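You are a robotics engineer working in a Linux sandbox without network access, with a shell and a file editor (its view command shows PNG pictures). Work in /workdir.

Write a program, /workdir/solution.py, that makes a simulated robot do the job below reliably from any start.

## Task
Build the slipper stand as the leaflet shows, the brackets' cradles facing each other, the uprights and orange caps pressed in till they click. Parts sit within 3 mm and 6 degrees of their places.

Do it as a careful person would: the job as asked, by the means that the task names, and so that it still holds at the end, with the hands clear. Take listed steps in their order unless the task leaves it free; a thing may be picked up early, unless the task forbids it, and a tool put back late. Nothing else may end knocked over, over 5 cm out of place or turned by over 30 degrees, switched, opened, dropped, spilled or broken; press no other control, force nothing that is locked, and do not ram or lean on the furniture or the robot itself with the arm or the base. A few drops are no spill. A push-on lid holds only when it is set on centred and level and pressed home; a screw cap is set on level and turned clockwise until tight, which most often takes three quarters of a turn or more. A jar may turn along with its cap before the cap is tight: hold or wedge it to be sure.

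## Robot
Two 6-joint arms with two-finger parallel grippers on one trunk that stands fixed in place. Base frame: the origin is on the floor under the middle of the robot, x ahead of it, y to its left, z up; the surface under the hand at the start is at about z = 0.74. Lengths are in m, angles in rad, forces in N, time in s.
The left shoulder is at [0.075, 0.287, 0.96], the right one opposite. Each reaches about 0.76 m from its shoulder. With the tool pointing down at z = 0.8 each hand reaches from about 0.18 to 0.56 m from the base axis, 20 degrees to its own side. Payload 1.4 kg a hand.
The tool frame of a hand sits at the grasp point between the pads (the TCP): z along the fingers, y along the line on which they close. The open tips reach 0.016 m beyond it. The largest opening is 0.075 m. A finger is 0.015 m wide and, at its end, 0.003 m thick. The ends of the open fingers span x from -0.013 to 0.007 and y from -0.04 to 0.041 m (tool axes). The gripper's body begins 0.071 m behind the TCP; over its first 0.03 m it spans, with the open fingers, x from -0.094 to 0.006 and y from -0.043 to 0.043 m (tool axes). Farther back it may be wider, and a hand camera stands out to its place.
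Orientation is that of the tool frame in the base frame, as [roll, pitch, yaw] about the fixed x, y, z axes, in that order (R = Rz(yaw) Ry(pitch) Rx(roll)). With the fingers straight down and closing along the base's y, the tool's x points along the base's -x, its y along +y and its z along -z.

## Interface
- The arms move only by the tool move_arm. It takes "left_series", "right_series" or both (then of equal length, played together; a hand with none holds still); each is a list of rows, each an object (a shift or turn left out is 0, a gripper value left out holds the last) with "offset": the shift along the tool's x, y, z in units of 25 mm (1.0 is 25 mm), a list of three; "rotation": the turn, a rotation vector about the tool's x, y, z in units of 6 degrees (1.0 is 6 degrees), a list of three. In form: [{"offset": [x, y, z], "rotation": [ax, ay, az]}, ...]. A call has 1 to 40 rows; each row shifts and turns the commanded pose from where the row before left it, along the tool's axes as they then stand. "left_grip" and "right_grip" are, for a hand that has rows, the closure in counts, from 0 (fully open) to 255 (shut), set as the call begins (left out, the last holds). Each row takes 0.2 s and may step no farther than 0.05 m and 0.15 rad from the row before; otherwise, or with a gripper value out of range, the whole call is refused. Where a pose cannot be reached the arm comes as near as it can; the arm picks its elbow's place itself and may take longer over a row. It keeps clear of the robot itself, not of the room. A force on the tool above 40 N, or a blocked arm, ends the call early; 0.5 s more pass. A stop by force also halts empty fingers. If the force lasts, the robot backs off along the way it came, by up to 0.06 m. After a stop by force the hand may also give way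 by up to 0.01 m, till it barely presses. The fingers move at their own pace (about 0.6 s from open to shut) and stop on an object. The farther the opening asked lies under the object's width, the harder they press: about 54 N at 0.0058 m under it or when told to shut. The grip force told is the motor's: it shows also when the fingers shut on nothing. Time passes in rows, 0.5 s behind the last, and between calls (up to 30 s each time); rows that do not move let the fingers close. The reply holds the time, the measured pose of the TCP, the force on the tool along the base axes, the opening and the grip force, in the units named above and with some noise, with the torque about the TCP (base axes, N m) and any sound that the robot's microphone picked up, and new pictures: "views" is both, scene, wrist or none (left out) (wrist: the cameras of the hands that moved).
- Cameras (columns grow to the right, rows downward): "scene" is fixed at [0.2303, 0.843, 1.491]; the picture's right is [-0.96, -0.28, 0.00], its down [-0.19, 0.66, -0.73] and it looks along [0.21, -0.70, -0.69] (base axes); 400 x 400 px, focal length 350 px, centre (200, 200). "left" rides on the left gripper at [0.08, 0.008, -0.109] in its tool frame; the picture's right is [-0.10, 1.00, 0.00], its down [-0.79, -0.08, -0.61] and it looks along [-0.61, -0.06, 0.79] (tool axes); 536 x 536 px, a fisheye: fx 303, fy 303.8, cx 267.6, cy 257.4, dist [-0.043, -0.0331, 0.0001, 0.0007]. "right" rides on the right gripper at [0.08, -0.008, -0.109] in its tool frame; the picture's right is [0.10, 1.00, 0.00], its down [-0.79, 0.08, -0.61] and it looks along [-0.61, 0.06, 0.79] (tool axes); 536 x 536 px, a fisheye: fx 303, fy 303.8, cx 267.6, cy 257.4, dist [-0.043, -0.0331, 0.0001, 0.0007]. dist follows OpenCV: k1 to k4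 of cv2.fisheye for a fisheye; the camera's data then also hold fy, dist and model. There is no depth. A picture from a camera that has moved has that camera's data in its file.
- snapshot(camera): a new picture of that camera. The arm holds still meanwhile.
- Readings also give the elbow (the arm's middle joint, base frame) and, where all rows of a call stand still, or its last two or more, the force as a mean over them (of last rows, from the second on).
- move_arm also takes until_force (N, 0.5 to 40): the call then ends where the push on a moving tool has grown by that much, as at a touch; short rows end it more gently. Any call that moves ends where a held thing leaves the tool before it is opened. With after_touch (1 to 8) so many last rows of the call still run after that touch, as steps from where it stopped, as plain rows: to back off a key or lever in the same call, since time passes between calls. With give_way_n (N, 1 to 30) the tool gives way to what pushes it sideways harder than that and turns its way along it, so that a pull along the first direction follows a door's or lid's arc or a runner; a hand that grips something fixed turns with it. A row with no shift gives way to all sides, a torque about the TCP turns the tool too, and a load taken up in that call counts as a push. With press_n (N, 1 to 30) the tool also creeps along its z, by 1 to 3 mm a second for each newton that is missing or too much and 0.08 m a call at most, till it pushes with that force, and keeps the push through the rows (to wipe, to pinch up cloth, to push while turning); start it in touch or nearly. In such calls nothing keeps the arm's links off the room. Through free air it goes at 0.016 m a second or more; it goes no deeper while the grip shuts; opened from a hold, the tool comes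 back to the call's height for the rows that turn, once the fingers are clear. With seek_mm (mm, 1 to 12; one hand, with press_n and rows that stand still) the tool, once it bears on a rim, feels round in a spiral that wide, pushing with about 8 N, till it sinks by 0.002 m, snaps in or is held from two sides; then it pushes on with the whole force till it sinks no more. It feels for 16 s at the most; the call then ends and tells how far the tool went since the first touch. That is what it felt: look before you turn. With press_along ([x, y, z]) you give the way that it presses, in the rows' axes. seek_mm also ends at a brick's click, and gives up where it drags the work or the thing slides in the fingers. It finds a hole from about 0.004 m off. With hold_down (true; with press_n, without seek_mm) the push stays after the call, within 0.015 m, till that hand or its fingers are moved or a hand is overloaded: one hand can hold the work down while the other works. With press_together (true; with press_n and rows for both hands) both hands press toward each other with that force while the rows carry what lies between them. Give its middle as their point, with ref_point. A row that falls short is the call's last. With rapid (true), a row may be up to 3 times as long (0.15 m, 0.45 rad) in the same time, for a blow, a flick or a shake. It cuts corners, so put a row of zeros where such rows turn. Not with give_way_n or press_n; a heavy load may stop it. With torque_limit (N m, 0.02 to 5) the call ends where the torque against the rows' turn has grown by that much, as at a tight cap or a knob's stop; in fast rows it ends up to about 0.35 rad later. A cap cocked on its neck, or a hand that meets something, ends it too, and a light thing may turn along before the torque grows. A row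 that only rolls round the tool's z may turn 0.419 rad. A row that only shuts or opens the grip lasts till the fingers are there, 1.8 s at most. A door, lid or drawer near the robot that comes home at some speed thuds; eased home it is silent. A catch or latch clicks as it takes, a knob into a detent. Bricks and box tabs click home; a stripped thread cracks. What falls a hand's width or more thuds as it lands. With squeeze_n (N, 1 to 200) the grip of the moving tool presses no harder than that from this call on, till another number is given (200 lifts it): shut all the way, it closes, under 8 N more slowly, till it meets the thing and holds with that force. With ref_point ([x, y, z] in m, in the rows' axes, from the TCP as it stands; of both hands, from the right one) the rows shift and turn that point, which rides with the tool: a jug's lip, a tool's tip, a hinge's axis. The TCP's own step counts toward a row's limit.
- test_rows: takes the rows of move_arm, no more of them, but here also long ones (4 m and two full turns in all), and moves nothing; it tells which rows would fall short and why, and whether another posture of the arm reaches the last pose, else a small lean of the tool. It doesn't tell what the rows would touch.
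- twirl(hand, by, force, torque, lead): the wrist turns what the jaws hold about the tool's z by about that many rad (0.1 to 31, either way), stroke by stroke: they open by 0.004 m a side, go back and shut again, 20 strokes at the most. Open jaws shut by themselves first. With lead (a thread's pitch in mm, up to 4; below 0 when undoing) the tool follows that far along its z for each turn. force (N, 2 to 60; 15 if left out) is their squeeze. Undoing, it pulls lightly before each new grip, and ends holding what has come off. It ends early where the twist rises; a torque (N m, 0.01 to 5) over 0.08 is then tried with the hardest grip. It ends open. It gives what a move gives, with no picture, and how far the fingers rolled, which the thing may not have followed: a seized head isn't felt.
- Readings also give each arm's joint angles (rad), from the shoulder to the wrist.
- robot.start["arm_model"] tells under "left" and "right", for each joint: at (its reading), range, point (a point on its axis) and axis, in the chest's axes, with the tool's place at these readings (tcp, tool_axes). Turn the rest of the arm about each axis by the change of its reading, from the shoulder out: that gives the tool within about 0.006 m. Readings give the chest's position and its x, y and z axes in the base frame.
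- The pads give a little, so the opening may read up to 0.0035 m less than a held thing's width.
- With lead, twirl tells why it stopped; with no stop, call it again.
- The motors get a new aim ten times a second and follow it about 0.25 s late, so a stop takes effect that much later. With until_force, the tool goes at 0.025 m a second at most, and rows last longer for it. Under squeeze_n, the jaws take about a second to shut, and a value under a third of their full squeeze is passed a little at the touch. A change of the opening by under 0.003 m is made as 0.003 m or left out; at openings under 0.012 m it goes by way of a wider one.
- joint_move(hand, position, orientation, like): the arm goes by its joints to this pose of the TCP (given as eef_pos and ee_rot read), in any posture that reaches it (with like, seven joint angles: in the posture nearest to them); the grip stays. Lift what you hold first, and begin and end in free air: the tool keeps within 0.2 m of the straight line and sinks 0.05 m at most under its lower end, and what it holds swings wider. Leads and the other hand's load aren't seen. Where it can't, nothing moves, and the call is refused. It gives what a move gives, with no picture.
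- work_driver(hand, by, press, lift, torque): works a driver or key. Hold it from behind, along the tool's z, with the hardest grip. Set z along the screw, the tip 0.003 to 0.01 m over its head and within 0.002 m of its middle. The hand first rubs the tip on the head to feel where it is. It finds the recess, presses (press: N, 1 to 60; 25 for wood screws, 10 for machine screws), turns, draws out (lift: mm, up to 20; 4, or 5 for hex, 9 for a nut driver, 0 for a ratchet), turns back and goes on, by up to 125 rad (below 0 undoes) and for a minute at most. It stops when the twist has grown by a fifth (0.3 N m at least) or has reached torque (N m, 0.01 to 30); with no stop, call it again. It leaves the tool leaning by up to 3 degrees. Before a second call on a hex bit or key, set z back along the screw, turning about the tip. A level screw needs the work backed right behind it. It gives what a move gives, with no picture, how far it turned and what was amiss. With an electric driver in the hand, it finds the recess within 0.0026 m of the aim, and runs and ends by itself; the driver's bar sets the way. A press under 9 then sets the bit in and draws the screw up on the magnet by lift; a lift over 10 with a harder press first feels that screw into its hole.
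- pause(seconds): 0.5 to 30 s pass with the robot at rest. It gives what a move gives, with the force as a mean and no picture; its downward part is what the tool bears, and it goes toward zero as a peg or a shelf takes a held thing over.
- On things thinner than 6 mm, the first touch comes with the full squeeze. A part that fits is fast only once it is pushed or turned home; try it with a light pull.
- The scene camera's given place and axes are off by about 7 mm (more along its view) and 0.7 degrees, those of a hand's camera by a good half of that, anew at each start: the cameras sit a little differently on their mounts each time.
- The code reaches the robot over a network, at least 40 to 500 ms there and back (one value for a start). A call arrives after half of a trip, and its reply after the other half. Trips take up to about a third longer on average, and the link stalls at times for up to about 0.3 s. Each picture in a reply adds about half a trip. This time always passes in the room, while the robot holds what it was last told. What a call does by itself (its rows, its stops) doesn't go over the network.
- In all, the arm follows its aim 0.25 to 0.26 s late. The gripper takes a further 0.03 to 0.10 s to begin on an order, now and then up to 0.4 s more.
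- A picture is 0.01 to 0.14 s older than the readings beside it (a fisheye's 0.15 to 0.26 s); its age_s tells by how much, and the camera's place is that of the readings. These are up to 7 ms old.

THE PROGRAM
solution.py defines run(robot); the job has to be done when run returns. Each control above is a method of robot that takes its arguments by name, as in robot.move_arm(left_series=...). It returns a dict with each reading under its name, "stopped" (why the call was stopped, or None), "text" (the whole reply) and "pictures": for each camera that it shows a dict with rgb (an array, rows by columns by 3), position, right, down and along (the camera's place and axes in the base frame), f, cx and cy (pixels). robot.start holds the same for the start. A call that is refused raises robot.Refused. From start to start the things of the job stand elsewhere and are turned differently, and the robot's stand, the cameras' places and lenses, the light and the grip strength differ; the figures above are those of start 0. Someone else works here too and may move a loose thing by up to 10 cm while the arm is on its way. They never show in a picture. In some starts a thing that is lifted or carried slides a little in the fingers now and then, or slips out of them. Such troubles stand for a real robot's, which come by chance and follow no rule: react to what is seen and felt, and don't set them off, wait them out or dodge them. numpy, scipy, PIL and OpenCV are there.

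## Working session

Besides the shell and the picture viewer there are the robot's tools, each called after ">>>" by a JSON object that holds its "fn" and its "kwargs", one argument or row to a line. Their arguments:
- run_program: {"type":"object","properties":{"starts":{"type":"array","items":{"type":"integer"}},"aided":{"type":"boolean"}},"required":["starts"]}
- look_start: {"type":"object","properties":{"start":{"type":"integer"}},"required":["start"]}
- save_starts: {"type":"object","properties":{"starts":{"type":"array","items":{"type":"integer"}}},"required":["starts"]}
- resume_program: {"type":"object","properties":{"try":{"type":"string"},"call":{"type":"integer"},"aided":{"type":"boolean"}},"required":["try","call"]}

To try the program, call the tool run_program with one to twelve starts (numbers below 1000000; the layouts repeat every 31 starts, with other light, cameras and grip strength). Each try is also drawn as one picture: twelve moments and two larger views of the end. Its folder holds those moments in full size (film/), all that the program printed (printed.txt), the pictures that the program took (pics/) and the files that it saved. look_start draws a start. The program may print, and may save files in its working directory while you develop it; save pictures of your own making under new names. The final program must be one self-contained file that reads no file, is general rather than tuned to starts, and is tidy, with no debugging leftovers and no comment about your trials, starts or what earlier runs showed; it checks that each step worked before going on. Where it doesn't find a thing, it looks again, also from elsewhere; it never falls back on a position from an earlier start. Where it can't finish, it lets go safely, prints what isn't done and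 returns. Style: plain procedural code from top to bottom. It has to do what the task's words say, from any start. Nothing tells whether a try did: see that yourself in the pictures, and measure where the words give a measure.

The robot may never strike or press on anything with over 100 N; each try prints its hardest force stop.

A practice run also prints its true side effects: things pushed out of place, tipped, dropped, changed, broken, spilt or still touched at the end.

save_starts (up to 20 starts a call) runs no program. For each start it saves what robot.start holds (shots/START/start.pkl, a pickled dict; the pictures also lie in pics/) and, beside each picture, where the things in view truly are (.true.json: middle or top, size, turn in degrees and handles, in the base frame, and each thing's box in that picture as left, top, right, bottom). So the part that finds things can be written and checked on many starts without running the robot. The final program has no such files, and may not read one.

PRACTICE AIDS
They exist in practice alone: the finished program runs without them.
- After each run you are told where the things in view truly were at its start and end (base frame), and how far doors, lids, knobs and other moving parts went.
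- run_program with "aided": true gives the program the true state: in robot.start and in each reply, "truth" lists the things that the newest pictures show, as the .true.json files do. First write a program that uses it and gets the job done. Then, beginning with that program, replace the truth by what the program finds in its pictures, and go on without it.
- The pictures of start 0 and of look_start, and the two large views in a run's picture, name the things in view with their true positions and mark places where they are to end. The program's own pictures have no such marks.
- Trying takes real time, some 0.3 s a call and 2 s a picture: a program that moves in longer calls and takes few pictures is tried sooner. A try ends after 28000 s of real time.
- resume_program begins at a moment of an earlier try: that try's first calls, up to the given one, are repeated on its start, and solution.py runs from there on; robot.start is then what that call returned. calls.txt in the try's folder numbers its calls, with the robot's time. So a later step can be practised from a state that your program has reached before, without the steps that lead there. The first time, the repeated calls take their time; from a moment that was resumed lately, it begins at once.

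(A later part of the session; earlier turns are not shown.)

```bash
cd /workdir && cat src/6_plan.py src/7_search.py
```

```text
# ---------------------------------------------------------------- room to move

def beads(a, b, radius, spacing):
    """Balls (x, y, z, radius) along a line."""
    points = np.linspace(a, b, int(np.ceil(norm(np.subtract(b, a)) / spacing)) + 1)
    return np.c_[points, np.broadcast_to(radius, len(points))]


def finger_balls():
    rows = []
    for z in (0.013, 0.008, 0.002, -0.005, -0.013, -0.023, -0.034, -0.046, -0.058):
        x0, x1, inner, outer = (np.interp(-z, -FINGER[:, 0], column) for column in FINGER.T[1:])
        thick, thin = (outer - inner) / 2, (min(outer, 0.006) - inner) / 2
        row = beads((x1 - thick, inner + thick, z), (x0 + thin, inner + thin, z), 0, 0.005 + 0.7 * thick)
        row[:, 3] = np.linspace(thick, thin, len(row)) * 1.15
        rows.append(row)
    return np.vstack(rows + [beads((-0.082, 0.011, -0.068), (-0.005, 0.011, -0.068), 0.014, 0.016)])


FINGER_BALLS = finger_balls()
LINK_BALLS = {2: beads((-0.06, 0, 0.08), (-0.06, 0, 0.245), 0.046, 0.04),
              3: np.array([(-0.058, 0, 0.074, 0.046)]),
              6: np.vstack([np.c_[grid(np.linspace(-0.08, -0.008, 5), np.linspace(-0.034, 0.034, 5), [-0.082]),
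                                  np.full(25, 0.02)],
                            beads((-0.044, 0, -0.115), (-0.044, 0, -0.19), 0.036, 0.025),
                            beads((-0.005, 0, -0.122), (0.06, 0, -0.12), 0.012, 0.014), [(0.088, 0, -0.119, 0.026)]])}
PART_BALLS = {'tube': beads(-0.0685 * Z, 0.0685 * Z, 0.007, 0.01),
              'rod': beads(-0.147 * Z, 0.147 * Z, 0.0065, 0.012),
              'cap': np.array([(0, 0, 0, 0.012), (0, 0, -0.011, 0.005)]),
              'bracket': np.vstack([beads((-0.095, 0, z), (0.095, 0, z), 0.013, 0.016) for z in (0.01, 0.028)])}
LEAFLET = solid([(x, y, z) for x, z in ((0.21, TABLE_TOP), (0.34, 0.26), (0.45, TABLE_TOP)) for y in (-0.2, 0.3)], 0)
ROOM = [box((-1, 1), (-1, 1), (-0.1, TABLE_TOP), 0), LEAFLET, box((-0.05, 0.5), (0.45, 0.9), (TABLE_TOP, 0.09), 0)]
TRUNK = [box((-0.18, 0.178), (-0.44, 0.44), (0.83, 0.9), 0), cylinder(0.05, 0.9, 1.6, 0),
         cylinder(0.065, 0.9, 1.0, 0, pose((0.065, 0.3, 0))), cylinder(0.065, 0.9, 1.0, 0, pose((0.065, -0.3, 0)))]


def moved_balls(T, balls):
    centres = carry(T, balls[:, :3])
    return np.concatenate([centres, np.broadcast_to(balls[:, 3:], centres.shape[:-1] + (1,))], -1)


def hand_balls(opening):
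    one = FINGER_BALLS + (0, opening / 2, 0, 0)
    return np.vstack([one, one * (1, -1, 1, 1), LINK_BALLS[6]])


def arm_balls(arm, q, opening, load=None):
    """Balls that fill the forearm, the hand and what it holds."""
    F, hand = true_frames(arm, q), hand_balls(opening)
    if load is not None:
        hand = np.vstack([hand, moved_balls(load['hold'], PART_BALLS[load['kind']])])
    return np.concatenate([moved_balls(F[6], hand)] + [moved_balls(F[k], LINK_BALLS[k]) for k in (2, 3)], -2)


def obstacles(arm, but=None):
    parts = [(SHAPES[p['kind']], p['pose']) for p in PARTS if p['pose'] is not None and p['arm'] is None and p is not but]
    return [(BOARD[:1] + BOARD[2:] + ROOM, np.eye(4)), (TRUNK, base_of(arm))] + parts


def clearance(balls, bodies, horizon=0.02):
    """For each set of balls, its least gap to the bodies and a measure of how hemmed in it is."""
    flat = balls.reshape(-1, 4).astype(np.float32)
    low, high = (np.ascontiguousarray((flat[:, :3] + side * (flat[:, 3:] + horizon)).T) for side in (-1, 1))
    least, crowding = np.full(balls[..., 0, 0].size, horizon), np.zeros(balls[..., 0, 0].size)
    for shape, T in bodies:
        for s in (s for s in shape if s['stuff'] != HOLE):
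            corners = carry(T, s['corners']).astype(np.float32)
            a, b = corners.min(0), corners.max(0)
            near = np.flatnonzero((low[2] < b[2]) & (low[1] < b[1]) & (high[1] > a[1]))
            near = near[(low[0, near] < b[0]) & (high[0, near] > a[0]) & (high[2, near] > a[2])]
            if len(near):
                planes = (s['planes'] @ inv(T)).astype(np.float32)
                gap = np.full(len(least), horizon, np.float32)
                np.minimum.at(gap, near // balls.shape[-2],
                              (planes[:, :3] @ flat[near, :3].T + planes[:, 3:]).max(0) - flat[near, 3])
                least = np.minimum(least, gap)
                crowding += np.exp(-np.maximum(gap, 0) / 0.004) - np.exp(-horizon / 0.004)
    return least.reshape(balls.shape[:-2]), crowding.reshape(balls.shape[:-2])


def strain(arm, q):
    """How awkward joint angles are; infinite out of range, with a straight elbow or the wrist over the base."""
    low, high = np.maximum(arm['limits'][:, 0], (-1.7, -0.9, 0.42, -9, -1.3, -9)), arm['limits'][:, 1]
    room = np.minimum(q - low, np.minimum(high, (1.7, 9, 2.85, 9, 1.3, 9)) - q)
    wrist = 0.264 * np.sin(q[..., 1]) + 0.252 * np.sin(q[..., 1] + q[..., 2] - 0.24) + 0.074 * np.sin(q[..., 1:4].sum(-1))
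    cost = 2 * np.exp(-np.maximum(room, 0) / 0.12).sum(-1) + 0.4 * q[..., 4] ** 2 + 0.15 * q[..., 5] ** 2
    cost = cost + np.exp((0.08 - wrist) / 0.03) + 6 * np.exp((0.42 - q[..., 2]) / 0.15)
    return np.where((room.min(-1) > 0.07) & (wrist > 0.08), cost, np.inf)


def route(arm, goal, opening):
    """Rows of joint angles that lead to the goal with room to spare, or None."""
    start, bodies = arm['q'], obstacles(arm)
    lifts = np.array([(0, -1, 0, 0, 0, 0), (0, 0, -1, 1, 0, 0), (0, -1, 0.6, 0.4, 0, 0), (0, 0, 0, -1, 0, 0)])
    best = (-np.inf, None)
    for size in (0.08, 0.16, 0.25, 0.35, 0.45, 0.55, 0.65, 0.75):
        vias = np.array([start, goal]) + size * (RANDOM.random((14, 2, 4)) * (1, 1, 1, 0.5) @ lifts
                                                 + RANDOM.normal(0, 0.15, (14, 2, 6)))
        vias[::2] += RANDOM.uniform(0, 0.4, (7, 2, 1)) * np.array([goal - start, start - goal])
        vias = np.clip(vias, arm['limits'][:, 0] + 0.08, arm['limits'][:, 1] - 0.08)
        vias[..., 2] = np.maximum(vias[..., 2], 0.45)
        paths = []
        for corners in [[start, goal]] * (best[1] is None) + [[start, *via, goal] for via in vias]:
            counts = (np.abs(np.diff(corners, axis=0)) * (12, 11, 10, 7, 6, 6)).sum(1) * 1.5
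            paths.append(np.vstack([start, eased(corners, counts)]))
        paths.sort(key=len)
        balls = arm_balls(arm, np.vstack(paths), opening, arm['held'])
        cuts = np.cumsum([len(p) for p in paths])[:-1]
        for path, gap, tips in zip(paths, np.split(clearance(balls, bodies, 0.03)[0], cuts),
                                   np.split(balls[:, 0, :3], cuts)):
            wanted = np.min([gap[end] - 0.002 + 0.2 * norm(tips - tips[end], axis=1) for end in (0, -1)], 0)
            spare = (gap - np.minimum(wanted, 0.025)).min()
            if spare > best[0] and gap.min() > min(0.003, gap[0] - 0.001):
                best = (spare, np.vstack([path[2:-1:2], path[-1:]]))
            if best[0] >= 0:
                return best[1]
    return best[1]


def travel(arm, goal, opening=None):
    """Takes the tool to a pose, round whatever is in the way. The other arm gets out of the way first."""
    for other in ARMS.values():
        if other is not arm and not other['parked']:
            park(other)
    path = route(arm, joints_for(arm, goal), max(arm['width'], opening or 0))
    return path is not None and follow(arm, path, opening)


def park(arm):
    side = 1 if arm['hand'] == 'left' else -1
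    path = route(arm, np.array([side * 0.45, -0.3, 1.75, 1.2, 0, 0]), arm['width'])
    arm['parked'] = path is not None and follow(arm, path)


def aimed(yaw, pitch):
    """The tool's turn for fingers that point down, tilted forward by pitch, the camera on the near side."""
    return spin(Z, yaw) @ spin(Y, np.pi - pitch)


def viewpoint(arm, point, distance, variety=0):
    """The cost and pose of the tool with which its camera best sees a point; variety is a random share of the cost."""
    turns, sight = aimed(*(grid(np.arange(-120, 121, 10), np.arange(-30, 61, 10)) * DEG).T), unit(Z - 0.25 * X)
    tools = pose(point) @ turns @ pose(-arm['mount'][:3, 3] - distance * sight)
    q = joints_for(arm, tools)
    cost = strain(arm, q) + 6 * (1 + tools[:, 2, :3] @ sight) + variety * RANDOM.random(len(q))
    cost[clearance(arm_balls(arm, q, arm['width'], arm['held']), obstacles(arm), 0.03)[0] < 0.02] = np.inf
    return cost.min(), tools[cost.argmin()]


# ---------------------------------------------------------------- grasps

def round_grasps(places, depth, step):
    """Grasps of a round part by the place on its axis and the slant (first index) and the side (second)."""
    holds = grid(places, np.arange(-180, 180, step) * DEG)
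    return (pose(holds[:, None, :1] * Z) @ aimed(np.arange(0, 360, 10) * DEG, holds[:, 1:]) @ pose(-depth * Z))


def bracket_grasps():
    """Across the width from above, across the height from either side, and, to roll it, by a cradle or a sleeve."""
    x, slant, side = grid(np.linspace(-0.05, 0.05, 5), np.arange(-60, 61, 10) * DEG, (0, np.pi)).T
    grasps = [pose(np.outer(x, X) + (0, -0.002, 0.014)) @ aimed(side, slant) @ pose(-0.005 * Z)]
    grasps += [pose(np.outer(x, X) + 0.0175 * Z) @ spin(X, roll) @ aimed(side, slant) @ pose(-0.008 * Z)
               for roll in (-np.pi / 2, np.pi / 2)]
    for xs, y, z in ((CRADLES[1:3], -0.0075, 0.029), ((-HALF_DEPTH, HALF_DEPTH), 0, 0.04)):
        x, slant, side = grid(xs, np.arange(-130, 131, 10) * DEG, (-np.pi / 2, np.pi / 2)).T
        grasps += [pose(np.outer(x, X) + (0, y, z)) @ aimed(side, slant) @ pose(-0.011 * Z)]
    return np.concatenate(grasps)[:, None]


GRASPS = {'tube': round_grasps(np.linspace(-0.06, 0.06, 9), 0.003, 10),
          'rod': round_grasps(np.linspace(-0.1, -0.04, 4), 0.004, 10),
          'cap': round_grasps([0.002, -0.003], 0.01, 10),
          'bracket': bracket_grasps()}


def thickness(kind, hold):
    """A part's width between the fingers; hold is its pose in the tool's frame."""
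    if kind == 'bracket':
        return hold[..., 1, :3] ** 2 @ (0.022, 0.0215, 0.027)
    return {'tube': 0.013, 'rod': 0.012, 'cap': 0.0236}[kind]


def raised(T, height):
    return pose(height * Z) @ T


def backed(T, distance):
    """A tool pose drawn back, between straight up and along the fingers."""
    return pose(distance * unit(Z - T[..., :3, 2])) @ T


def grasp_costs(arm, part, seat, grasps):
    """For each way of holding it, the cost of the best grasp of the part in a seat, and that grasp."""
    kind, T = part['kind'], seat_pose(seat)
    tools, cost = T @ grasps, np.full(grasps.shape[:2], np.inf)
    tip = carry(inv(grasps[:, 0]), [TIPS[kind]])
    in_sight = unit(carry(inv(arm['mount']), tip))[..., 2] > np.cos((47 if seat['depth'] else 75) * DEG)
    good = in_sight & (tools[..., 2, 2] < 0.2)
    if kind == 'bracket' and seat['depth']:
        good &= np.abs(grasps[..., 2, 1]) + np.abs(grasps[..., 0, 1]) < 0.5
    if good.any():
        cost[good] = (1.5 * (1 + tools[good][:, 2, 2]) ** 2 + 2 * np.exp(4 * tools[good][:, 2, :3] @ arm['mount'][:3, 2])
                      + strain(arm, joints_for(arm, tools[good])))
    cost += 12 * norm(tip, axis=-1)
    opening = np.min(thickness(kind, inv(grasps))) + 0.016
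    bodies = obstacles(arm, part) + [(SHAPES[kind], T)]
    for way, weight in ((raised(tools, 0.04), 0), (backed(tools, 0.05), 1), (tools, 2),
                        (backed(tools, 0.022), 1)):
        good = np.isfinite(cost)
        if good.any():
            q = joints_for(arm, way[good])
            cost[good] += 0.2 * strain(arm, q)
            if weight:
                gap, crowding = clearance(arm_balls(arm, q, opening), bodies)
                cost[good] += np.where(gap > 0.0012, weight * crowding, np.inf)
    return cost.min(1), grasps[np.arange(len(grasps)), cost.argmin(1)]


# ---------------------------------------------------------------- seats

SPOTS = RANDOM.uniform((-0.15, -0.42, -np.pi), (0.1, 0.2, np.pi), (3, 3000, 3))


def new_seat(T, depth=0, rides=False):
    """A place for a part, which goes in by depth from above. One that rides is given in the bottom's frame."""
    return dict(pose=T, depth=depth, rides=rides, final=False)


def seat_pose(seat):
    return PARTS[0]['pose'] @ seat['pose'] if seat['rides'] else seat['pose']


def final_seats(kind):
    """The places of a kind of part in the stand, in the order of work: left before right, far before near."""
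    corners = grid([HALF_WIDTH, -HALF_WIDTH], [HALF_DEPTH, -HALF_DEPTH])[:, ::-1]
    places = {'tube': [pose((x, y, SOCKET_TOP - DEPTHS['tube'] + 0.075)) for x, y in corners],
              'bracket': [pose((0, -HALF_WIDTH, BRACKET_Z), np.pi * Z), pose((0, HALF_WIDTH, BRACKET_Z))],
              'rod': [pose((x, 0, BRACKET_Z + 0.0217), X * np.pi / 2) for x in CRADLES],
              'cap': [pose((x, y, BRACKET_Z + 0.0452)) for x, y in corners]}
    return [new_seat(T, DEPTHS[kind], True) for T in places[kind]]


def sits_in(part, seat, height):
    """Whether a part is in a seat, with both its ends less than height above their places."""
    if part['pose'] is None or part['arm'] is not None:
        return False
    ends, places = (carry(T, ENDS[part['kind']]) for T in (part['pose'], seat_pose(seat)))
    ways = [ends, ends[::-1]] if part['kind'] == 'rod' else [ends]
    return any((np.abs(way - places) < (0.008, 0.008, height)).all() for way in ways)


def half_way_seats(part):
    """Free seats in which a part can be left, to be taken anew or by the other hand."""
    kind = part['kind']
    seats = [] if kind == 'rod' else final_seats(kind)
    if kind == 'bracket':
        seats += [new_seat(s['pose'] @ spin(Z, np.pi), s['depth'], True) for s in seats]
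    others = [p['pose'][:3, 3] for p in PARTS if p is not part and p['pose'] is not None]
    seats = [s for s in seats if norm(others - seat_pose(s)[:3, 3], axis=1).min() > 0.02]
    as_it_lies = max(RESTS[kind], key=lambda rest: rest[2, :3] @ place_of(part)[2, :3])
    rests = {'tube': [], 'rod': [], 'bracket': RESTS[kind][:1], 'cap': RESTS[kind][:2]}[kind]
    for rest, spots in zip(rests + [as_it_lies] * (kind != 'tube'), SPOTS):
        places = pose(spots * (1, 1, 0), spots * Z) @ rest
        balls = moved_balls(places, PART_BALLS[kind])
        bodies = obstacles(ARMS['left'], part)[1:] + [(BOARD[2:], np.eye(4))]
        gap = clearance(np.concatenate([balls, balls + (0, 0, 0.02, 0)], 1), bodies)[0]
        free = (np.abs(balls[..., :2]) < (0.16, 0.43)).all((1, 2)) & (gap > (0.018 if kind == 'cap' else 0.01))
        for stop in part['stops']:
            free &= norm(places[:, :3, 3] - stop, axis=1) > 0.005
        seats += [new_seat(T) for T in places[free][:40 if kind == 'cap' else 70]]
    return seats


def next_move(part, goal, half_way):
    """The first of the moves that take a part to its goal most easily, straight or by the half-way seats."""
    turns = [np.eye(4), spin(X, np.pi)] if part['kind'] == 'rod' else [np.eye(4)]
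    seats = [new_seat(part['pose'] @ turn) for turn in turns]
    seats += [dict(goal, pose=goal['pose'] @ turn, final=True) for turn in turns] + half_way
    table = [[grasp_costs(arm, part, seat, GRASPS[part['kind']]) for arm in ARMS.values()] for seat in seats]
    costs = np.array([[cost for cost, _ in row] for row in table], np.float32).reshape(len(seats), -1)
    steps = np.array([(row + costs).min(1) for row in costs]) + [5 + 100 * seat['depth'] for seat in seats]
    rest = np.array([0 if seat['final'] else np.inf for seat in seats])
    for _ in range(4):
        rest[2 * len(turns):] = (steps + rest).min(1)[2 * len(turns):]
    total = (steps + rest)[:len(turns)]
    a, b = np.unravel_index(total.argmin(), total.shape)
    hand, hold = divmod((costs[a] + costs[b]).argmin(), len(GRASPS[part['kind']]))
    grasp, there = table[a][hand][1][hold], table[b][hand][1][hold]
    return dict(cost=total.min(), part=part, arm=list(ARMS.values())[hand], grasp=turns[a] @ grasp,
                seat=dict(seats[b], pose=seats[b]['pose'] @ there @ inv(turns[a] @ grasp)))


def suited(arm, seat):
    """The cost of setting the held part into a seat, and the seat turned to suit the hand."""
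    part = arm['held']
    turns = spin(Z, np.arange(0, 1 if part['kind'] == 'bracket' else 360, 5) * DEG)
    cost, grasp = grasp_costs(arm, part, seat, (turns @ inv(part['hold']))[None])
    return cost[0], dict(seat, pose=seat['pose'] @ grasp[0] @ part['hold'])


def best_move(parts, goal):
    """The next move towards filling a seat with one of the parts; its cost is infinite if there is none."""
    moves = sorted((next_move(part, goal, []) for part in parts), key=lambda move: move['cost'])
    best = moves[0]
    for move in sorted(moves, key=lambda move: -move['part']['pose'][2, 2]):
        if best['cost'] > (22 if move is moves[0] else 30):
            best = min(best, next_move(move['part'], goal, half_way_seats(move['part'])), key=lambda m: m['cost'])
    return best


# ---------------------------------------------------------------- searching

def evidence(view, kind):
    """A picture of how much each pixel looks like a part of this kind that is not accounted for, weighted by,
    and with, a second that is 0 where the view can't tell."""
    camera, pixels = view['camera'], grid(np.arange(1.5, 536, 4), np.arange(1.5, 536, 4))[:, ::-1]
    bodies = known_bodies() + view['hand'] + [([LEAFLET], np.eye(4))]
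    stuff = cast(bodies, camera[:3, 3], rays(view, pixels) @ camera[:3, :3].T)[1]
    stuff = (stuff * in_picture(view, pixels)).reshape(134, 134).astype(np.uint8).repeat(4, 0).repeat(4, 1)
    around = cv2.medianBlur(view['rgb'].astype(np.uint8), 51).astype(np.float32)
    light, warm, red = np.subtract(tones(view['rgb']), tones(around))
    alike = {'cap': (ORANGE,), 'bracket': BLACK + (HOLE, METAL)}.get(kind, (METAL, DARK, HOLE))
    hidden = cv2.dilate(np.isin(stuff, alike + (UNKNOWN, HAND)).astype(np.uint8), np.ones((9, 9), np.uint8)) > 0
    if kind == 'cap':
        value = red / 0.1 - 0.3
    elif kind == 'bracket':
        closed = cv2.morphologyEx(cv2.blur(tones(view['rgb'])[0], (3, 3)), cv2.MORPH_CLOSE, np.ones((101, 101)))
        value = (closed - tones(view['rgb'])[0] - 0.3) / 0.3
    else:
        value = np.select([np.isin(stuff, (WOOD, PEG)), stuff == CLOTH], [-warm / 0.07, light / 0.6], np.abs(light) / 0.2)
    return (np.dstack([np.clip(value, 0, 1), np.ones_like(value)]) * ~hidden[..., None]).astype(np.float32)


def lines(tries):
    """Poses whose x axes are lines, from rows of place, heading and slope."""
    return pose(tries[..., :3], tries[..., 3:4] * Z) @ spin(Y, tries[..., 4])


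def support(kind, views, images, tries):
    """How well the views bear out a part along each of the lines: it is seen all along, and not past its ends."""
    half = HALF_LENGTHS[kind]
    points = np.outer(np.r_[np.linspace(-half, half, 13) * 0.85, -half - 0.012, half + 0.012], X)
    total = 0
    for view, image in zip(views, images):
        total = total + sample(image, project(view, carry(inv(view['camera']) @ lines(tries), points)))
    seen = (total[..., 0] + 0.05) / (total[..., 1] + 0.3)
    return seen[:, :-2].mean(1) - 0.12 * seen[:, -2:].sum(1) - 0.1 * tries[:, 4] ** 2 - 10 * (tries[:, 2] - 0.015) ** 2


def candidates(kind, views):
    """The lines along which a part of this kind most likely lies."""
    images, seeds = [evidence(view, kind) for view in views], []
    for view, image in zip(views, images):
        likely = np.argwhere(cv2.blur(image[..., 0], (5, 5)) > 0.5)[:, ::-1]
        if len(likely):
            eye, ways = view['camera'][:3, 3], rays(view, RANDOM.choice(likely, 2000)) @ view['camera'][:3, :3].T
            seeds += [eye + ways * (RANDOM.uniform(-0.005, 0.045, (2000, 1)) - eye[2]) / np.minimum(ways[:, 2:], -0.1)]
    if not seeds:
        return []
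    tries = np.vstack(seeds)
    tries = np.c_[tries, RANDOM.uniform(0, np.pi, len(tries)), np.zeros(len(tries))]
    tries[:, :3] += lines(tries)[:, :3, 0] * RANDOM.uniform(-0.7, 0.7, (len(tries), 1)) * HALF_LENGTHS[kind]
    images = [cv2.GaussianBlur(image, (0, 0), 5) for image in images]
    scores, found = support(kind, views, images, tries), []
    while len(found) < 4 and scores.max() > 0.25:
        best = tries[scores.argmax()]
        scatter = np.diag([0.008, 0.008, 0.008, 0.06, 0.08 * (kind != 'cap')]) ** 2
        for _ in range(10):
            near = RANDOM.multivariate_normal(best, scatter, 150)
            elite = near[np.argsort(support(kind, views, images, near))[-25:]]
            best, scatter = elite.mean(0), 0.4 * scatter + np.cov(elite.T)
        found.append(lines(best))
        for T in (found[-1], lines(tries[scores.argmax()])):
            scores[(np.abs(carry(inv(T), tries[:, :3])) < (HALF_LENGTHS[kind] + 0.01, 0.02, 1)).all(1)] = 0
    return found


def ways_to_lie(kind, line):
    """The poses that a part may have along a line, each with the covariance of its error."""
    if kind != 'cap':
        middle = pose((0, 0, -0.019 * (kind == 'bracket')))
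        rests = RESTS[kind][:1 if kind == 'tube' else 4]
        return [(line @ spin(Z, yaw) @ pose(turn=untwist(rest)[3:]) @ middle, spread((8, 5, 4), (5, 2, 2)))
                for rest in rests for yaw in (0, np.pi)[:1 if kind == 'rod' else 2]]
    depth, stuff, _ = cast(known_bodies(), line[:3, 3] + 0.01 * Z, -Z[None])
    ground = pose(line[:3, 3] + (0.01 - depth[0]) * Z)
    if stuff[0] == HOLE:
        return [(ground @ pose(0.0085 * Z), spread((3, 3, 2), 0.5))]
    return [(ground @ spin(Z, yaw) @ rest, spread((3, 3, 0.5), (0.5, 0.5, 15 * rest[0, 2] + 0.01)))
            for rest in RESTS[kind] for yaw in np.arange(8 if rest[0, 2] > 0.1 else 1) * np.pi / 4]


def identify(part, line, views):
    """The score and the pose of a part near a line that fits the views best. Upside down counts as less likely."""
    def scored(T, doubt, reaches):
        score, T, _ = tried(part, T, pivot, doubt, views, reaches)
        return score * (0.6 if kind == 'bracket' and T[2, 2] < -0.7 else 1), T

    views = [v for v in views if in_picture(v, project(v, carry(inv(v['camera']), line[None, :3, 3]))[0], -40)]
    kind = part['kind']
    pivot, results = pose(line[:3, 3]) if kind == 'cap' else line, [(0, line, spread(1, 1))]
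    for T, doubt in ways_to_lie(kind, line) if views else ():
        best = scored(T, doubt, (8, 4, 3) if kind == 'cap' else (16, 11, 7, 4))
        for six in RANDOM.multivariate_normal(np.zeros(6), 0.5 * doubt, 0 if kind == 'cap' else 5):
            best = max(best, scored(shifted(pivot, six) @ best[1], doubt, (5, 3)), key=first)
        results.append((*best, doubt))
    results = [scored(T, doubt, (4, 3, 2.5)) if score > 0 else (0, T) for score, T, doubt in sorted(results, key=first)[-4:]]
    DEBUG.append(sorted([(six_(T), round(s, 1)) for s, T in results], key=lambda r: -r[1]))
    return max(results, key=first)


def view_of(point, distance, variety=0):
    """A picture of a point, as a list of one or none, by the hand that is better placed for it."""
    for more in (0, 2):
        ways = [(*viewpoint(arm, point, distance, variety + more), arm) for arm in ARMS.values() if arm['held'] is None]
        cost, T, arm = min(ways, key=lambda way: way[0] + 0.5 * way[2]['parked'])
        if np.isfinite(cost) and travel(arm, T, 0.03):
            view = look(arm)
            if view['sure']:
                return [view]
    return []


def lose(part):
    part.update(last=place_of(part)[:3, 3] * (1, 1, 0), pose=None, arm=None, done=False, rides=False, firm=False,
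                searches=0)


def pick_out(views):
    """Finds what it can of the lost parts in the views."""
    for kind in LEAST_SCORE:
        lost = [p for p in PARTS if p['kind'] == kind and p['pose'] is None]
        for part in lost:
            results = []
            for line in candidates(kind, views):
                results.append(identify(part, line, views))
                if results[-1][0] > 3 * LEAST_SCORE[kind]:
                    break
            score, T = max(results, key=first, default=(0, None))
            if score < LEAST_SCORE[kind]:
                break
            part.update(pose=T, fresh=False)


def search(part):
    """Looks for a lost part: round where it last was, then all over the board and the table."""
    last, views = np.clip(part['last'], (-0.1, -0.4, 0), (0.1, 0.38, 0)), []
    part['searches'] += 1
    points = grid((-0.08, 0.09), np.linspace(-0.42, 0.38, 6), [0])
    for point in [last + 0.05 * Y, last - 0.05 * Y, *points[np.argsort(norm(points - last, axis=1))]]:
        views += view_of(point, 0.28, 1)
        if len(views) > 1:
            pick_out(sorted(views, key=lambda view: norm(view['camera'][:2, 3] - point[:2]))[:3])
        if part['pose'] is not None:
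            return True
    return False


def inspect(part):
    """Makes sure from near by how a part lies."""
    kind, T = part['kind'], part['pose']
    middle = carry(T, [0.019 * Z * (kind == 'bracket')])[0]
    long = (T @ inv(RESTS[kind][0]))[:3, 0]
    line = lines(np.r_[middle, np.arctan2(long[1], long[0]), -np.arcsin(long[2])])
    reach = 0.5 * HALF_LENGTHS[kind] * long + 0.02 * RANDOM.normal(size=3) * (1, 1, 0)
    views = [v for side in (-1, 1) for v in view_of(middle + side * reach, 0.17 if kind == 'cap' else 0.22, 1.5)]
    if views:
        part['pose'] = None
        score, found = identify(part, line, views)
        part.update(pose=found if score > LEAST_SCORE[kind] else T, fresh=True, firm=False)
        if score < LEAST_SCORE[kind]:
            lose(part)
            pick_out(views)


LEAST_SCORE = {'cap': 6, 'bracket': 25, 'rod': 20, 'tube': 12}
DEBUG = []
def six_(T): return np.r_[T[:3, 3] * 1000, T[:3, 2] * 10, T[:3, 1] * 10].round().astype(int).tolist()
```

```bash
cd /workdir && cat src/8_handle.py; cat dev/y1.py dev/log.py dev/dbg.py dev/st.py dev/mk.sh dev/ed.py dev/lg.py dev/see.py
```

```text
# ---------------------------------------------------------------- handling

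SLACKS = {kind: np.r_[np.array(place) / 1000, np.array(turn) * DEG] for kind, place, turn in (
    ('tube', (0.5, 0.5, 1.5), (0.8, 0.8, 4)), ('bracket', (0.5, 0.5, 1.5), (1, 0.5, 0.25)),
    ('rod', (1, 0.6, 1.5), (0.4, 4, 0.4)), ('cap', (0.5, 0.5, 1.5), (2, 2, 5)), ('hand', (1, 1, 1), (1.5, 1.5, 2)))}
# How far above its place a part may be and yet be guided by its seat.
ENGAGED = {'tube': 0.012, 'bracket': 0.007, 'rod': 0.007, 'cap': 0.006}
TOPS = {'tube': 0.075 * Z, 'cap': 0.008 * Z}
ROD_SLOPE = 5 * DEG
TOE = np.array([0.0055, 0, 0.0143])


def is_held(arm):
    """Whether the part is still between the fingers; if not, it is lost."""
    part = arm['held']
    if part is not None and arm['width'] < 0.004:
        lose(part)
        arm['held'] = None
    return arm['held'] is not None


def withdraw(arm, opening):
    send(arm, [arm['aim']] * 3, opening)
    return glide(arm, backed(tool_of(arm), 0.05))


def pick(arm, part, grasp):
    """Takes a part and lifts it; says whether the hand has it."""
    width, origin = float(thickness(part['kind'], inv(grasp))), np.zeros(3)
    part.update(fresh=False, firm=False)
    if not travel(arm, backed(part['pose'] @ grasp, 0.05), width + 0.016):
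        return False
    for distance in (0.022, 0.008):
        if not look(arm, part)['sure'] or is_missing(part):
            return False
        glide(arm, backed(part['pose'] @ grasp, distance))
    settle(arm, backed(part['pose'] @ grasp, 0.006), origin, 2 * SLACKS['hand'])
    settle(arm, part['pose'] @ grasp, origin, SLACKS['hand'], 4)
    offset = untwist(inv(tool_of(arm)) @ part['pose'] @ grasp) * (1, 0, 1, 0, 1, 0)
    send(arm, [arm['aim']] * 4, 0)
    if abs(arm['width'] + 0.001 - width) > 0.004:
        withdraw(arm, width + 0.016)
        return False
    part.update(arm=arm, hold=twist(offset) @ inv(grasp), taken=twist(offset) @ inv(grasp), rides=False)
    arm['held'] = part
    glide(arm, raised(tool_of(arm), 0.04), 0.008)
    return is_held(arm)


def lower(arm, goal, tip, slack, depth):
    """Goes down to just past the goal in small steps, till the part is held up. Close over the rim it waits till it
    is centred; in the hole it lets that guide it."""
    stalls = waits = 0
    for _ in range(24):
        miss = miss_of(arm, goal, tip)
        gap = -miss[2] - depth
        if miss[2] > 0.001 or stalls == 2:
            break
        wait = depth and 0.0005 < gap < 0.005 and waits < 4 and norm(miss[:2] / slack[:2]) > 1.8
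        step = miss * np.r_[[gap > -0.002] * 2, 1, 1, 1, 1]
        step[2] = 0 if wait else -0.003 if gap > -0.003 else -0.005
        if not nudge(arm, step, tip, slack if wait else np.r_[slack[:2], 0.0008, slack[3:]]):
            break
        waits += wait
        stalls = stalls + 1 if not wait and miss_of(arm, goal, tip)[2] < miss[2] + 0.001 else 0


def push(arm, force, point):
    """Bears down at a point on the tool, by commanding each joint as far on as it will give under that force."""
    give = jacobian(arm, arm['q'], carry(tool_of(arm), [point])[0])[2] * -force / STIFFNESS
    arm['sense'] = np.clip(give / 0.01, -1, 1)
    send(arm, np.linspace(arm['aim'], arm['q'] + give + lag_of(arm, arm['sense']), 3)[1:])


def press(arm, point, forces):
    """Presses harder and harder till there is a click or the tool strays; says whether it clicked."""
    start = tool_of(arm)
    for force in forces:
        miss = miss_of(arm, start, np.zeros(3))
        if 'snap' in arm['heard'] or norm(miss[:2]) > 0.01 or miss[2] > 0.03:
            break
        push(arm, force, point)
    return 'snap' in arm['heard']


def tipped(T, short, angle):
    """A rod's pose, drawn back from the wall at its tip, with the other end raised."""
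    tip, axis = carry(T, [TIPS['rod']])[0], T[:3, 2]
    return pose(tip + short * axis, angle * np.cross(axis, Z)) @ pose(-tip) @ T


def feel(part, view, rise):
    """A part that stands on a rim is higher by rise than was thought; the picture then tells how far out it is."""
    tool = tool_of(part['arm'])
    T = tried(part, raised(place_of(part), rise), pose(tool[:3, 3]), spread((2, 2, 0.2), 0.5), [view], (8, 5, 3))[1]
    part['hold'] = part['taken'] = inv(tool) @ T


def put(arm, part, seat):
    """Takes the held part to a seat and lowers it in, a rod with its tip first; says whether it went in.
    What has to click there is pressed."""
    kind, depth = part['kind'], seat['depth']
    slack = SLACKS[kind] if depth else 2 * SLACKS['hand']

    def goal(height):
        T = tipped(seat_pose(seat), 0.005, ROD_SLOPE) if kind == 'rod' and seat['final'] else seat_pose(seat)
        return pose(aside + height * Z) @ T @ inv(part['hold'])

    def tip():
        return carry(part['hold'], [TIPS[kind]])[0]

    def height():
        return -miss_of(arm, goal(0), tip())[2]

    arm['heard'] = ''
    for attempt in range(8):
        aside = RANDOM.normal(0, 0.0004 * max(attempt - 2, 0), 3) * (1, 1, 0)
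        if attempt == 0 or norm(miss_of(arm, goal(depth + 0.012), tip())[:3]) > 0.02:
            look(arm)
            seat.update(suited(arm, seat)[1])
            if not travel(arm, goal(depth + 0.02)) and is_held(arm):
                continue
            if is_held(arm) and look(arm)['sure']:
                glide(arm, goal(depth + 0.009), 0.006)
        if not is_held(arm):
            return False
        if not look(arm)['sure']:
            glide(arm, raised(tool_of(arm), 0.04))
            continue
        settle(arm, goal(depth + 0.007), tip(), slack * (3, 3, 3, 1.5, 1.5, 1.5), 4)
        lower(arm, goal(0.002 if kind == 'rod' else 0 if seat['final'] or not depth else 0.005), tip(), slack, depth)
        if not depth or not is_held(arm):
            return is_held(arm)
        if kind != 'rod' and (seat['final'] or height() > ENGAGED[kind]):
            press(arm, tip(), (5, 9))
            if seat['final'] and kind in TOPS and height() < ENGAGED[kind]:
                press(arm, tip(), range(13, 30, 4))
            push(arm, 0, tip())
        if 'snap' in arm['heard'] or not is_held(arm):
            return is_held(arm)
        view = look(arm)
        if -0.008 < height() < ENGAGED[kind] and norm(miss_of(arm, goal(0), tip())[:2]) < 0.006:
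            return True
        if kind in TOPS and view['sure'] and -0.004 < height() - depth < 0.015:
            feel(part, view, depth - 0.0003 - height())
        glide(arm, raised(tool_of(arm), depth + 0.008 - height()), 0.006)
    return False


def lay_down(arm, seat):
    """Slides a rod's tip up to the wall of its cradle, and lowers the other end into the cradle opposite."""
    for angle in (ROD_SLOPE, 0):
        glide(arm, raised(tipped(seat_pose(seat), -0.004, angle), 0.001) @ inv(arm['held']['hold']), 0.004)


def let_go(arm, seat):
    """Opens the fingers and draws back. The part then rests as its seat makes it, about where it was held."""
    part, T = arm['held'], seat_pose(seat)
    push(arm, 0, np.zeros(3))
    off = untwist(inv(pose(T[:3, 3])) @ place_of(part) @ inv(T) @ pose(T[:3, 3]))
    if norm(off[:3]) < 0.015:
        off *= (0, 0, part['kind'] != 'rod' and off[2] > 0.002, 0, 0, 0) if seat['depth'] else (1, 1, 0, 0, 0, 1)
    part.update(pose=shifted(pose(T[:3, 3]), off) @ T, arm=None, rides=seat['rides'], clicked='snap' in arm['heard'])
    part['stops'].append(T[:3, 3])
    arm['held'] = None
    withdraw(arm, arm['width'] + 0.016)


def make_move(move):
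    """Takes a part to a seat, or, where it won't go in, sets it down elsewhere; then looks how it sits."""
    arm, part, seat = move['arm'], move['part'], move['seat']
    home = new_seat(part['pose'], DEPTHS[part['kind']] * part['firm'])
    if not pick(arm, part, move['grasp']):
        return
    if put(arm, part, seat):
        if seat['final'] and part['kind'] == 'rod':
            lay_down(arm, seat)
    elif is_held(arm):
        for _, seat in sorted((suited(arm, s) for s in [home] + half_way_seats(part)), key=first)[:3]:
            if put(arm, part, seat) or not is_held(arm):
                break
    if is_held(arm):
        let_go(arm, seat)
        part['fresh'] = look(arm, part)['sure'] and not is_missing(part)


def press_home(part):
    """Presses a part that stands in its seat down with the tips of the shut fingers, till it clicks."""
    def top():
        return pose(carry(part['pose'], [TOPS[part['kind']]])[0])

    turns, ways = aimed(*(grid(np.arange(-120, 121, 10), np.arange(10, 46, 5)) * DEG).T) @ pose(-TOE), []
    for arm in ARMS.values():
        tools = top() @ turns
        q = joints_for(arm, np.array([tools, raised(tools, 0.03)]))
        cost = strain(arm, q).sum(0) + 30 * (1 + tools[:, 2, 2]) + 20 * q[0, :, 4] ** 2 + 0.5 * arm['parked']
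        cost[clearance(arm_balls(arm, q[0], 0), obstacles(arm, part))[0] < 0.003] = np.inf
        ways.append((cost.min(), arm, turns[cost.argmin()]))
    cost, arm, turn = min(ways, key=first)
    part['fresh'] = False
    if np.isinf(cost) or not travel(arm, raised(top() @ turn, 0.03)):
        return
    send(arm, [arm['aim']] * 2, 0)
    for height in (0.012, 0.004):
        if not look(arm, part)['sure'] or is_missing(part):
            return
        settle(arm, raised(top() @ turn, height), TOE, SLACKS['hand'] * (1, 1, 2, 2, 2, 2))
    arm['heard'] = ''
    lower(arm, raised(top() @ turn, -0.004), TOE, SLACKS['hand'], 0.006)
    part['presses'] += 1
    part['clicked'] = press(arm, TOE, range(8, 37, 4)) or part['presses'] > 3
    push(arm, 0, TOE)
    glide(arm, raised(tool_of(arm), 0.03))


# ---------------------------------------------------------------- the job

def take_stock(kind):
    """Marks as done the parts of a kind that are home; returns the seats that are still to be filled."""
    seats = []
    for seat in final_seats(kind):
        for part in (p for p in PARTS if p['kind'] == kind and not p['done']):
            if part['clicked'] if kind in TOPS else part['fresh']:
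                if sits_in(part, seat, 0.02 if part['clicked'] else 0.004):
                    part.update(done=True, rides=True, firm=kind != 'rod')
                    part['pose'] = seat_pose(seat) if part['firm'] else part['pose']
        if not any(p['kind'] == kind and p['done'] and sits_in(p, seat, 0.02) for p in PARTS):
            seats.append(seat)
    return seats


def survey(kind):
    """Looks at both ends of the stand and takes back what isn't seen in its place; says whether all is well."""
    parts = [p for p in PARTS if p['kind'] == kind]
    for y in (-0.1, 0.1) if ARMS['left']['parked'] else (0.1, -0.1):
        for view in view_of(carry(PARTS[0]['pose'], [(0, y, parts[0]['pose'][2, 3])])[0], 0.25):
            for part in parts:
                count, found = part['seen'] = tried(part, part['pose'], *leeway(part), [view], (3, 2.5))[2]
                if count > 20 and found < (0.25 if part['clicked'] else 0.55) * count:
                    part.update(done=False, fresh=False, firm=False, clicked=False)
    return all(part['done'] for part in parts)


def fit_all(kind):
    """Brings all parts of a kind home; says whether that worked."""
    for _ in range(24):
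        if not take_stock(kind) and survey(kind):
            return True
        seats = take_stock(kind)
        if not seats:
            continue
        parts = [p for p in PARTS if p['kind'] == kind and not p['done']]
        known = [p for p in parts if p['pose'] is not None]
        lost = [p for p in parts if p['pose'] is None and p['searches'] < (1 if known else 2)]
        standing = [p for p in known if kind in TOPS and sits_in(p, seats[0], ENGAGED[kind])]
        if lost:
            search(lost[0])
        elif standing:
            press_home(standing[0]) if standing[0]['fresh'] else inspect(standing[0])
        elif known:
            move = best_move(known, seats[0])
            if not move['part']['fresh']:
                inspect(move['part'])
            elif np.isfinite(move['cost']):
                make_move(move)
            else:
                inspect(known[RANDOM.integers(len(known))])
        else:
            break
    return not take_stock(kind)


def get_bearings(robot):
    """Finds the board and the parts, and lets each hand learn where it truly is."""
    for hand in ('left', 'right'):
        ARMS[hand] = new_arm(robot, hand)
    new_part('bottom', pose(STAND_X * X))
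    for x, y in HOLDERS:
        new_part('tube', pose((x, y, 0.075)))
    for y in FORKS:
        new_part('rod', pose((0, y, 0.016), Y * np.pi / 2))
    for kind in ['bracket'] * 2 + ['cap'] * 4:
        new_part(kind)
    board, score = find_board(*scene_picture(robot.start))
    for arm in ARMS.values():
        arm['board'] = board
    for arm in ARMS.values():
        park(arm)
    board, score = max((board, score), find_board(*scene_picture(robot.snapshot(camera='scene'))), key=lambda b: b[1])
    for arm in ARMS.values():
        arm['board'] = board
    for point, distance in (((0, 0.22, 0), 0.33), ((0, 0.33, 0), 0.26), ((-0.08, 0.2, 0), 0.22)):
        view_of(np.array(point), distance)
    pick_out([view for point, distance in (((0, -0.2, 0), 0.33), ((-0.08, -0.36, 0), 0.3), ((0.1, -0.33, 0), 0.3))
              for view in view_of(np.array(point), distance)])
LIMITS = dict(tube=600, bracket=400, rod=500, cap=600)
def run(robot):
    try:
        begin(robot)
        for kind in ('tube', 'bracket', 'rod', 'cap'):
            if all(p['done'] for p in PARTS if p['kind'] == kind): continue
            checkpoint(kind); DBG['limit'] = (DBG['t'] or robot.start.get('time_s', 0)) + LIMITS[kind]
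            if not fit_all(kind): print('FAILED at', kind); break
        for arm in ARMS.values(): park(arm)
    except Exception as e: say(traceback.format_exc() if str(e) != 'too long' else 'TOO LONG'); print(traceback.format_exc()[-200:] if str(e) != 'too long' else 'too long at ' + kind)
    dump()
def true_offset(part):
    """estimated minus true centre, mm"""
    if 'board' not in DBG or part['pose'] is None: return ''
    kind = part['kind']; c = carry(place_of(part), [{'bracket': (0, -0.0006, 0.02025), 'cap': (0, 0, -0.00375), 'bottom': (0, 0, 0.023)}.get(kind, (0, 0, 0))])[0]
    L = [t for t in DBG.get('truth', []) if kind in t['name']]
    if not L: return '(unseen)'
    t = min(L, key=lambda t: norm(np.array(t['centre']) - DBG['board'] - c))
    return 'ERR%s@%s y%s t%s' % (mm(c + DBG['board'] - t['centre']), mm(np.array(t['centre']) - DBG['board']).round().astype(int), t['yaw'], t['tilt'])
def name(p): return '%s%d' % (p['kind'], p['number'])
@wrap('look')
def _look(old, arm, *watched):
    v = old(arm, *watched)
    ps = [p for p in PARTS if p['arm'] is arm or any(p is w for w in watched)]
    if ps and 'board' in DBG: say('   truth', *[name(p) + ' ' + true_offset(p) for p in ps], '| stand', true_offset(PARTS[0])[:19])
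    return v
@wrap('settle')
def _settle(old, arm, goal, point, slack, *k):
    n = DBG['n']; m = mm(miss_of(arm, goal, point)); r = old(arm, goal, point, slack, *k)
    say('  settle', m, '->', mm(miss_of(arm, goal, point)), 'n', DBG['n'] - n, r); return r
@wrap('lower')
def _lower(old, arm, goal, tip, slack, depth):
    DBG['trace'] = (goal, tip, []); r = old(arm, goal, tip, slack, depth)
    say('  lower', ' '.join(DBG.pop('trace')[2]), 'end', mm(miss_of(arm, goal, tip)), 'F', arm['force']); return r
@wrap('nudge')
def _nudge(old, arm, miss, point, slack):
    r = old(arm, miss, point, slack)
    if 'trace' in DBG: DBG['trace'][2].append('(%.1f %.1f %.1f)' % tuple(mm(miss_of(arm, *DBG['trace'][:2]))[:3]))
    return r
@wrap('push')
def _push(old, arm, force, point):
    T = tool_of(arm); old(arm, force, point); say('  push', force, 'moved', -mm(miss_of(arm, T, point)), 'F', arm['force'], 'w', arm['width'])
@wrap('travel')
def _travel(old, arm, goal, opening=None):
    t = DBG['t']; r = old(arm, goal, opening)
    say('  travel', arm['hand'], r, '%.0fs' % (DBG['t'] - t), 'miss', mm(miss_of(arm, goal, np.zeros(3)))[:3], 'q', (arm['q'] / DEG).round().astype(int), 'w', arm['width']); return r
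@wrap('best_move')
def _best_move(old, parts, goal):
    t = time.process_time(); m = old(parts, goal)
    say('PLAN', name(m['part']), m['arm']['hand'], 'cost %.1f' % m['cost'], 'grasp', six(m['grasp']).round().astype(int), 'to', six(seat_pose(m['seat'])).round().astype(int), 'final' * m['seat']['final'], 'cpu %.0f' % (time.process_time() - t))
    return m
@wrap('make_move')
def _make_move(old, move):
    checkpoint('move%d' % len(DBG['checks'])); old(move); say('MOVED', name(move['part']), 'clicked' * move['part']['clicked'], 'fresh' * move['part']['fresh']); dump()
    late()
for _f in ('pick', 'put', 'press', 'search', 'press_home'):
    def _g(old, *a, _f=_f, **k):
        r = old(*a, **k); say(_f.upper(), r, *(['w', a[0]['width']] if _f == 'pick' else [])); return r
    wrap(_f)(_g)
@wrap('lose')
def _lose(old, part):
    old(part); say('LOST', name(part))
@wrap('pick_out')
def _pick_out(old, views):
    lost = [p for p in PARTS if p['pose'] is None]; t = time.process_time(); old(views)
    say('PICK_OUT', len(views), 'cpu %.0f' % (time.process_time() - t), *['%s %s;' % (name(p), None if p['pose'] is None else six_(p['pose'])) for p in lost])
@wrap('inspect')
def _inspect(old, part):
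    old(part); say('INSPECT', name(part), str(DEBUG[-1][:3]).replace('np.float64', ''), true_offset(part))
def begin(robot):
    robot = Proxy(robot)
    if 'STATE' in globals(): restore_state(STATE, robot); return robot
    if 'truth' in robot.start:
        DBG['truth'] = robot.start['truth']
        rod = min((t for t in DBG['truth'] if 'rod' in t['name']), key=lambda t: t['centre'][1])
        DBG['board'] = np.array(rod['centre']) - (0, 0.221, 0.016)
    get_bearings(robot)
    return robot
@wrap('survey')
def _survey(old, kind):
    DBG['sv'] = []; r = old(kind); say('SURVEY', kind, r, *DBG.pop('sv')); return r
@wrap('tried')
def _tried(old, part, *a):
    r = old(part, *a)
    if 'sv' in DBG: DBG['sv'].append('%s %d/%d' % (name(part), r[2][1], r[2][0]))
    return r
@wrap('feel')
def _feel(old, part, view, rise):
    T = place_of(part); old(part, view, rise); say('  feel', mm(place_of(part)[:3, 3] - T[:3, 3]), true_offset(part))
@wrap('lay_down')
def _lay_down(old, arm, seat):
    old(arm, seat); p = arm['held']; say('  laid', mm(miss_of(arm, seat_pose(seat) @ inv(p['hold']), carry(p['hold'], [TIPS['rod']])[0])), 'F', arm['force'])
def late():
    if DBG['t'] > DBG.get('limit', 9999): raise Exception('too long')
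@wrap('view_of')
def _view_of(old, *a):
    late(); return old(*a)


# ================================================================ DEV ONLY
import copy, pickle, time, functools, traceback
np.set_printoptions(precision=1, suppress=True, linewidth=220)
DBG = dict(n=0, t=0.0, looks=[], calls=[], checks={})
def six(T): return untwist(T) * np.r_[[1000] * 3, [1 / DEG] * 3]
def mm(v): return np.asarray(v) * np.r_[[1000] * 3, [1 / DEG] * 3][:len(v)]
LOG = []
def say(*a): LOG.append(' '.join(['[%d %.0fs]' % (DBG['n'], DBG['t'])] + [str(x) for x in a]))
def snapshot_state():
    robots = {h: a.pop('robot') for h, a in ARMS.items()}
    extra = {k: globals()[k] for k in ('SEATS', 'VIEWS', 'HOME') if k in globals() and k != 'VIEWS'}
    s = pickle.dumps((ARMS, PARTS, extra))
    for h, r in robots.items(): ARMS[h]['robot'] = r
    return s
def restore_state(s, robot):
    a, p, extra = pickle.loads(s)
    ARMS.clear(); ARMS.update(a); PARTS[:] = p
    for k, v in extra.items():
        g = globals()[k]; g.clear(); (g.update if isinstance(g, dict) else g.extend)(v)
    for arm in ARMS.values(): arm['robot'] = robot
def checkpoint(name):
    DBG['checks'][name] = (DBG['n'], snapshot_state()); say('CHECKPOINT', name)
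class Proxy:
    def __init__(s, r): s.r = r; s.start = r.start; s.Refused = r.Refused
    def __getattr__(s, name):
        def call(**k):
            rep = getattr(s.r, name)(**k); DBG['n'] += 1; DBG['t'] = rep.get('time_s', DBG['t'])
            DBG['calls'].append((DBG['n'], name, {a: b for a, b in rep.items() if a not in ('pictures',)},
                                 {h: (a['aim'].copy(), a['sense'].copy()) for h, a in ARMS.items()}))
            if 'truth' in rep: DBG['truth'] = rep['truth']
            tail = [l for l in rep['text'].split('\n') if l and not l.startswith(('left_', 'right_', 'time_s', 'chest', 'left joints', 'right joints', 'stops so far'))]
            if name != 'snapshot' and tail: say('TEXT', name, ' / '.join(tail)[:300])
            return rep
        return call
def wrap(name):
    def deco(f):
        old = globals()[name]; globals()[name] = functools.partial(f, old); return f
    return deco
@wrap('locate')
def _locate(old, arm, view, watched=()):
    DBG['looks'].append((DBG['n'], arm['hand'], snapshot_state(), [p['number'] for p in watched]))
    ps = [PARTS[0]] + [p for p in PARTS[1:] if p['pose'] is not None and (p['arm'] is arm or any(p is w for w in watched))]
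    was = [(p['pose'] if p['arm'] is None else p['hold']).copy() for p in ps]
    before = tool_of(arm); ok = old(arm, view, watched)
    def diff(a, b): return mm(np.r_[b[:3, 3] - a[:3, 3], untwist(b @ inv(a))[3:]])
    say('look', arm['hand'], ok, '%.2f' % view['share'], 'jump', -mm(miss_of(arm, before, np.zeros(3)))[:3], 'stand', diff(was[0], ps[0]['pose'])[[0, 1, 5]],
        *['| %s%d %d/%d %s' % (p['kind'], p['number'], p['seen'][1], p['seen'][0], diff(w, p['pose'] if p['arm'] is None else p['hold'])) for p, w in zip(ps[1:], was[1:])])
    return ok
def dump():
    pickle.dump(DBG, open('dbg.pkl', 'wb')); open('log.txt', 'w').write('\n'.join(LOG) + '\n')
def truth_of(name):
    b = DBG.get('board')
    return [(mm(np.array(t['centre']) - b), t['yaw'], t['tilt']) for t in DBG.get('truth', []) if name in t['name']]
# st.py RUN checkpoint|look:N  -> dev/_state.py ; prints call number
import sys,pickle,glob,base64,zlib
run=glob.glob(f'/workdir/runs/{sys.argv[1]}')[0]
D=pickle.load(open(run+'/dbg.pkl','rb')); key=sys.argv[2]
if key.startswith('look:'):
    n,_,s=[l for l in D['looks'] if l[0]==int(key[5:])][0]
else: n,s=D['checks'][key]
open('/workdir/dev/_state.py','w').write('\nimport base64,zlib\nSTATE=zlib.decompress(base64.b64decode(%r))\nDBG["n"]=%d\nDBG["board"]=np.array(%r)\n'%(base64.b64encode(zlib.compress(s)),n,list(map(float,D.get('board',[0,0,0])))))
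print(run.split('/')[-1],'call',n)
#!/bin/bash
# usage: mk.sh [extra dev files] -> solution.py and build/sol.py
cd /workdir
cat src/*.py > build/sol.py
cat build/sol.py "$@" > solution.py
python -m py_compile solution.py && wc -l solution.py
def sub(f,a,b):
    f='/workdir/'+f; s=open(f).read(); assert s.count(a)==1,(f,a,s.count(a)); open(f,'w').write(s.replace(a,b))
def between(f,a,b,new):
    f='/workdir/'+f; s=open(f).read(); i=s.index(a); j=s.index(b,i) if b else len(s); open(f,'w').write(s[:i]+new+s[j:])
# lg.py RUN [from [to]] [grep regex]: condensed log
import sys,glob,re
run=glob.glob(f'/workdir/runs/{sys.argv[1]}')[0]
a=int(sys.argv[2]) if len(sys.argv)>2 else 0; b=int(sys.argv[3]) if len(sys.argv)>3 else 9999
pat=sys.argv[4] if len(sys.argv)>4 else '.'
out=[]
for l in open(run+'/log.txt'):
    m=re.match(r'\[(\d+) (\d+)s\] (.*)',l)
    if not m: out.append(l.rstrip()); continue
    n=int(m[1]); t=m[3]
    if not a<=n<=b or not re.search(pat,t) or 'CHECKPOINT' in t: continue
    t=re.sub(r'\s+',' ',t).replace('[ ','[').replace(' ]',']').replace('-0. ','0 ').replace('-0.]','0]').replace('. ',' ').replace('.]',']').strip()
    t=t.replace('[0 0 0 0 0 0]','').replace(' True','').replace('look right','R').replace('look left','L')
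    if t.startswith('truth'): t=re.sub(r'@\[.*?\]','',t); out[-1:]=[(out[-1] if out else '')+' '+t[6:].replace('| stand ERR','S')]; continue
    if t.startswith('push') and out and ' push' in out[-1]: out[-1]+=' | '+re.sub(r'moved \[(\S+ \S+ \S+).*',r'\1',t[5:]); continue
    if t.startswith('push'): t=re.sub(r'moved \[(\S+ \S+ \S+).*',r'\1',t)
    out.append(f'{n} {t}'[:260])
print('\n'.join(out))
# see.py RUN n n n ... [-k scale] : overlay of looks -> v/a.png
import sys; sys.path.insert(0,'/workdir/dev')
from rv import *
if os.path.exists('/workdir/v/a.png'): os.remove('/workdir/v/a.png')
D=load(sys.argv[1]); ims=[]
args=sys.argv[2:]; zoomed='z' in args; raw='raw' in args
for n in [int(a) for a in args if a.isdigit()]:
    arm,v=at(D,n); print(n,arm['hand'],'%.2f'%v['share'],[(p['kind'],p['number'],p['seen']) for p in PARTS if p['arm'] is arm])
    B=known_bodies(); k=3 if zoomed else 1
    im=plain(v,k) if raw else overlay(v,B+hand_bodies(arm),list(range(len(B))),k)
    if zoomed:
        p=arm['held']; c=carry(place_of(p),[TIPS[p['kind']]])[0] if p else tool_of(arm)[:3,3]
        im=crop(v,im,c,80,k)
    ims.append(im)
while len(ims)>3 and len(ims)%3: ims.append(0*ims[0])
cv2.imwrite('/workdir/v/a.png',np.vstack([np.hstack(ims[i:i+3]) for i in range(0,len(ims),3)]))
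```

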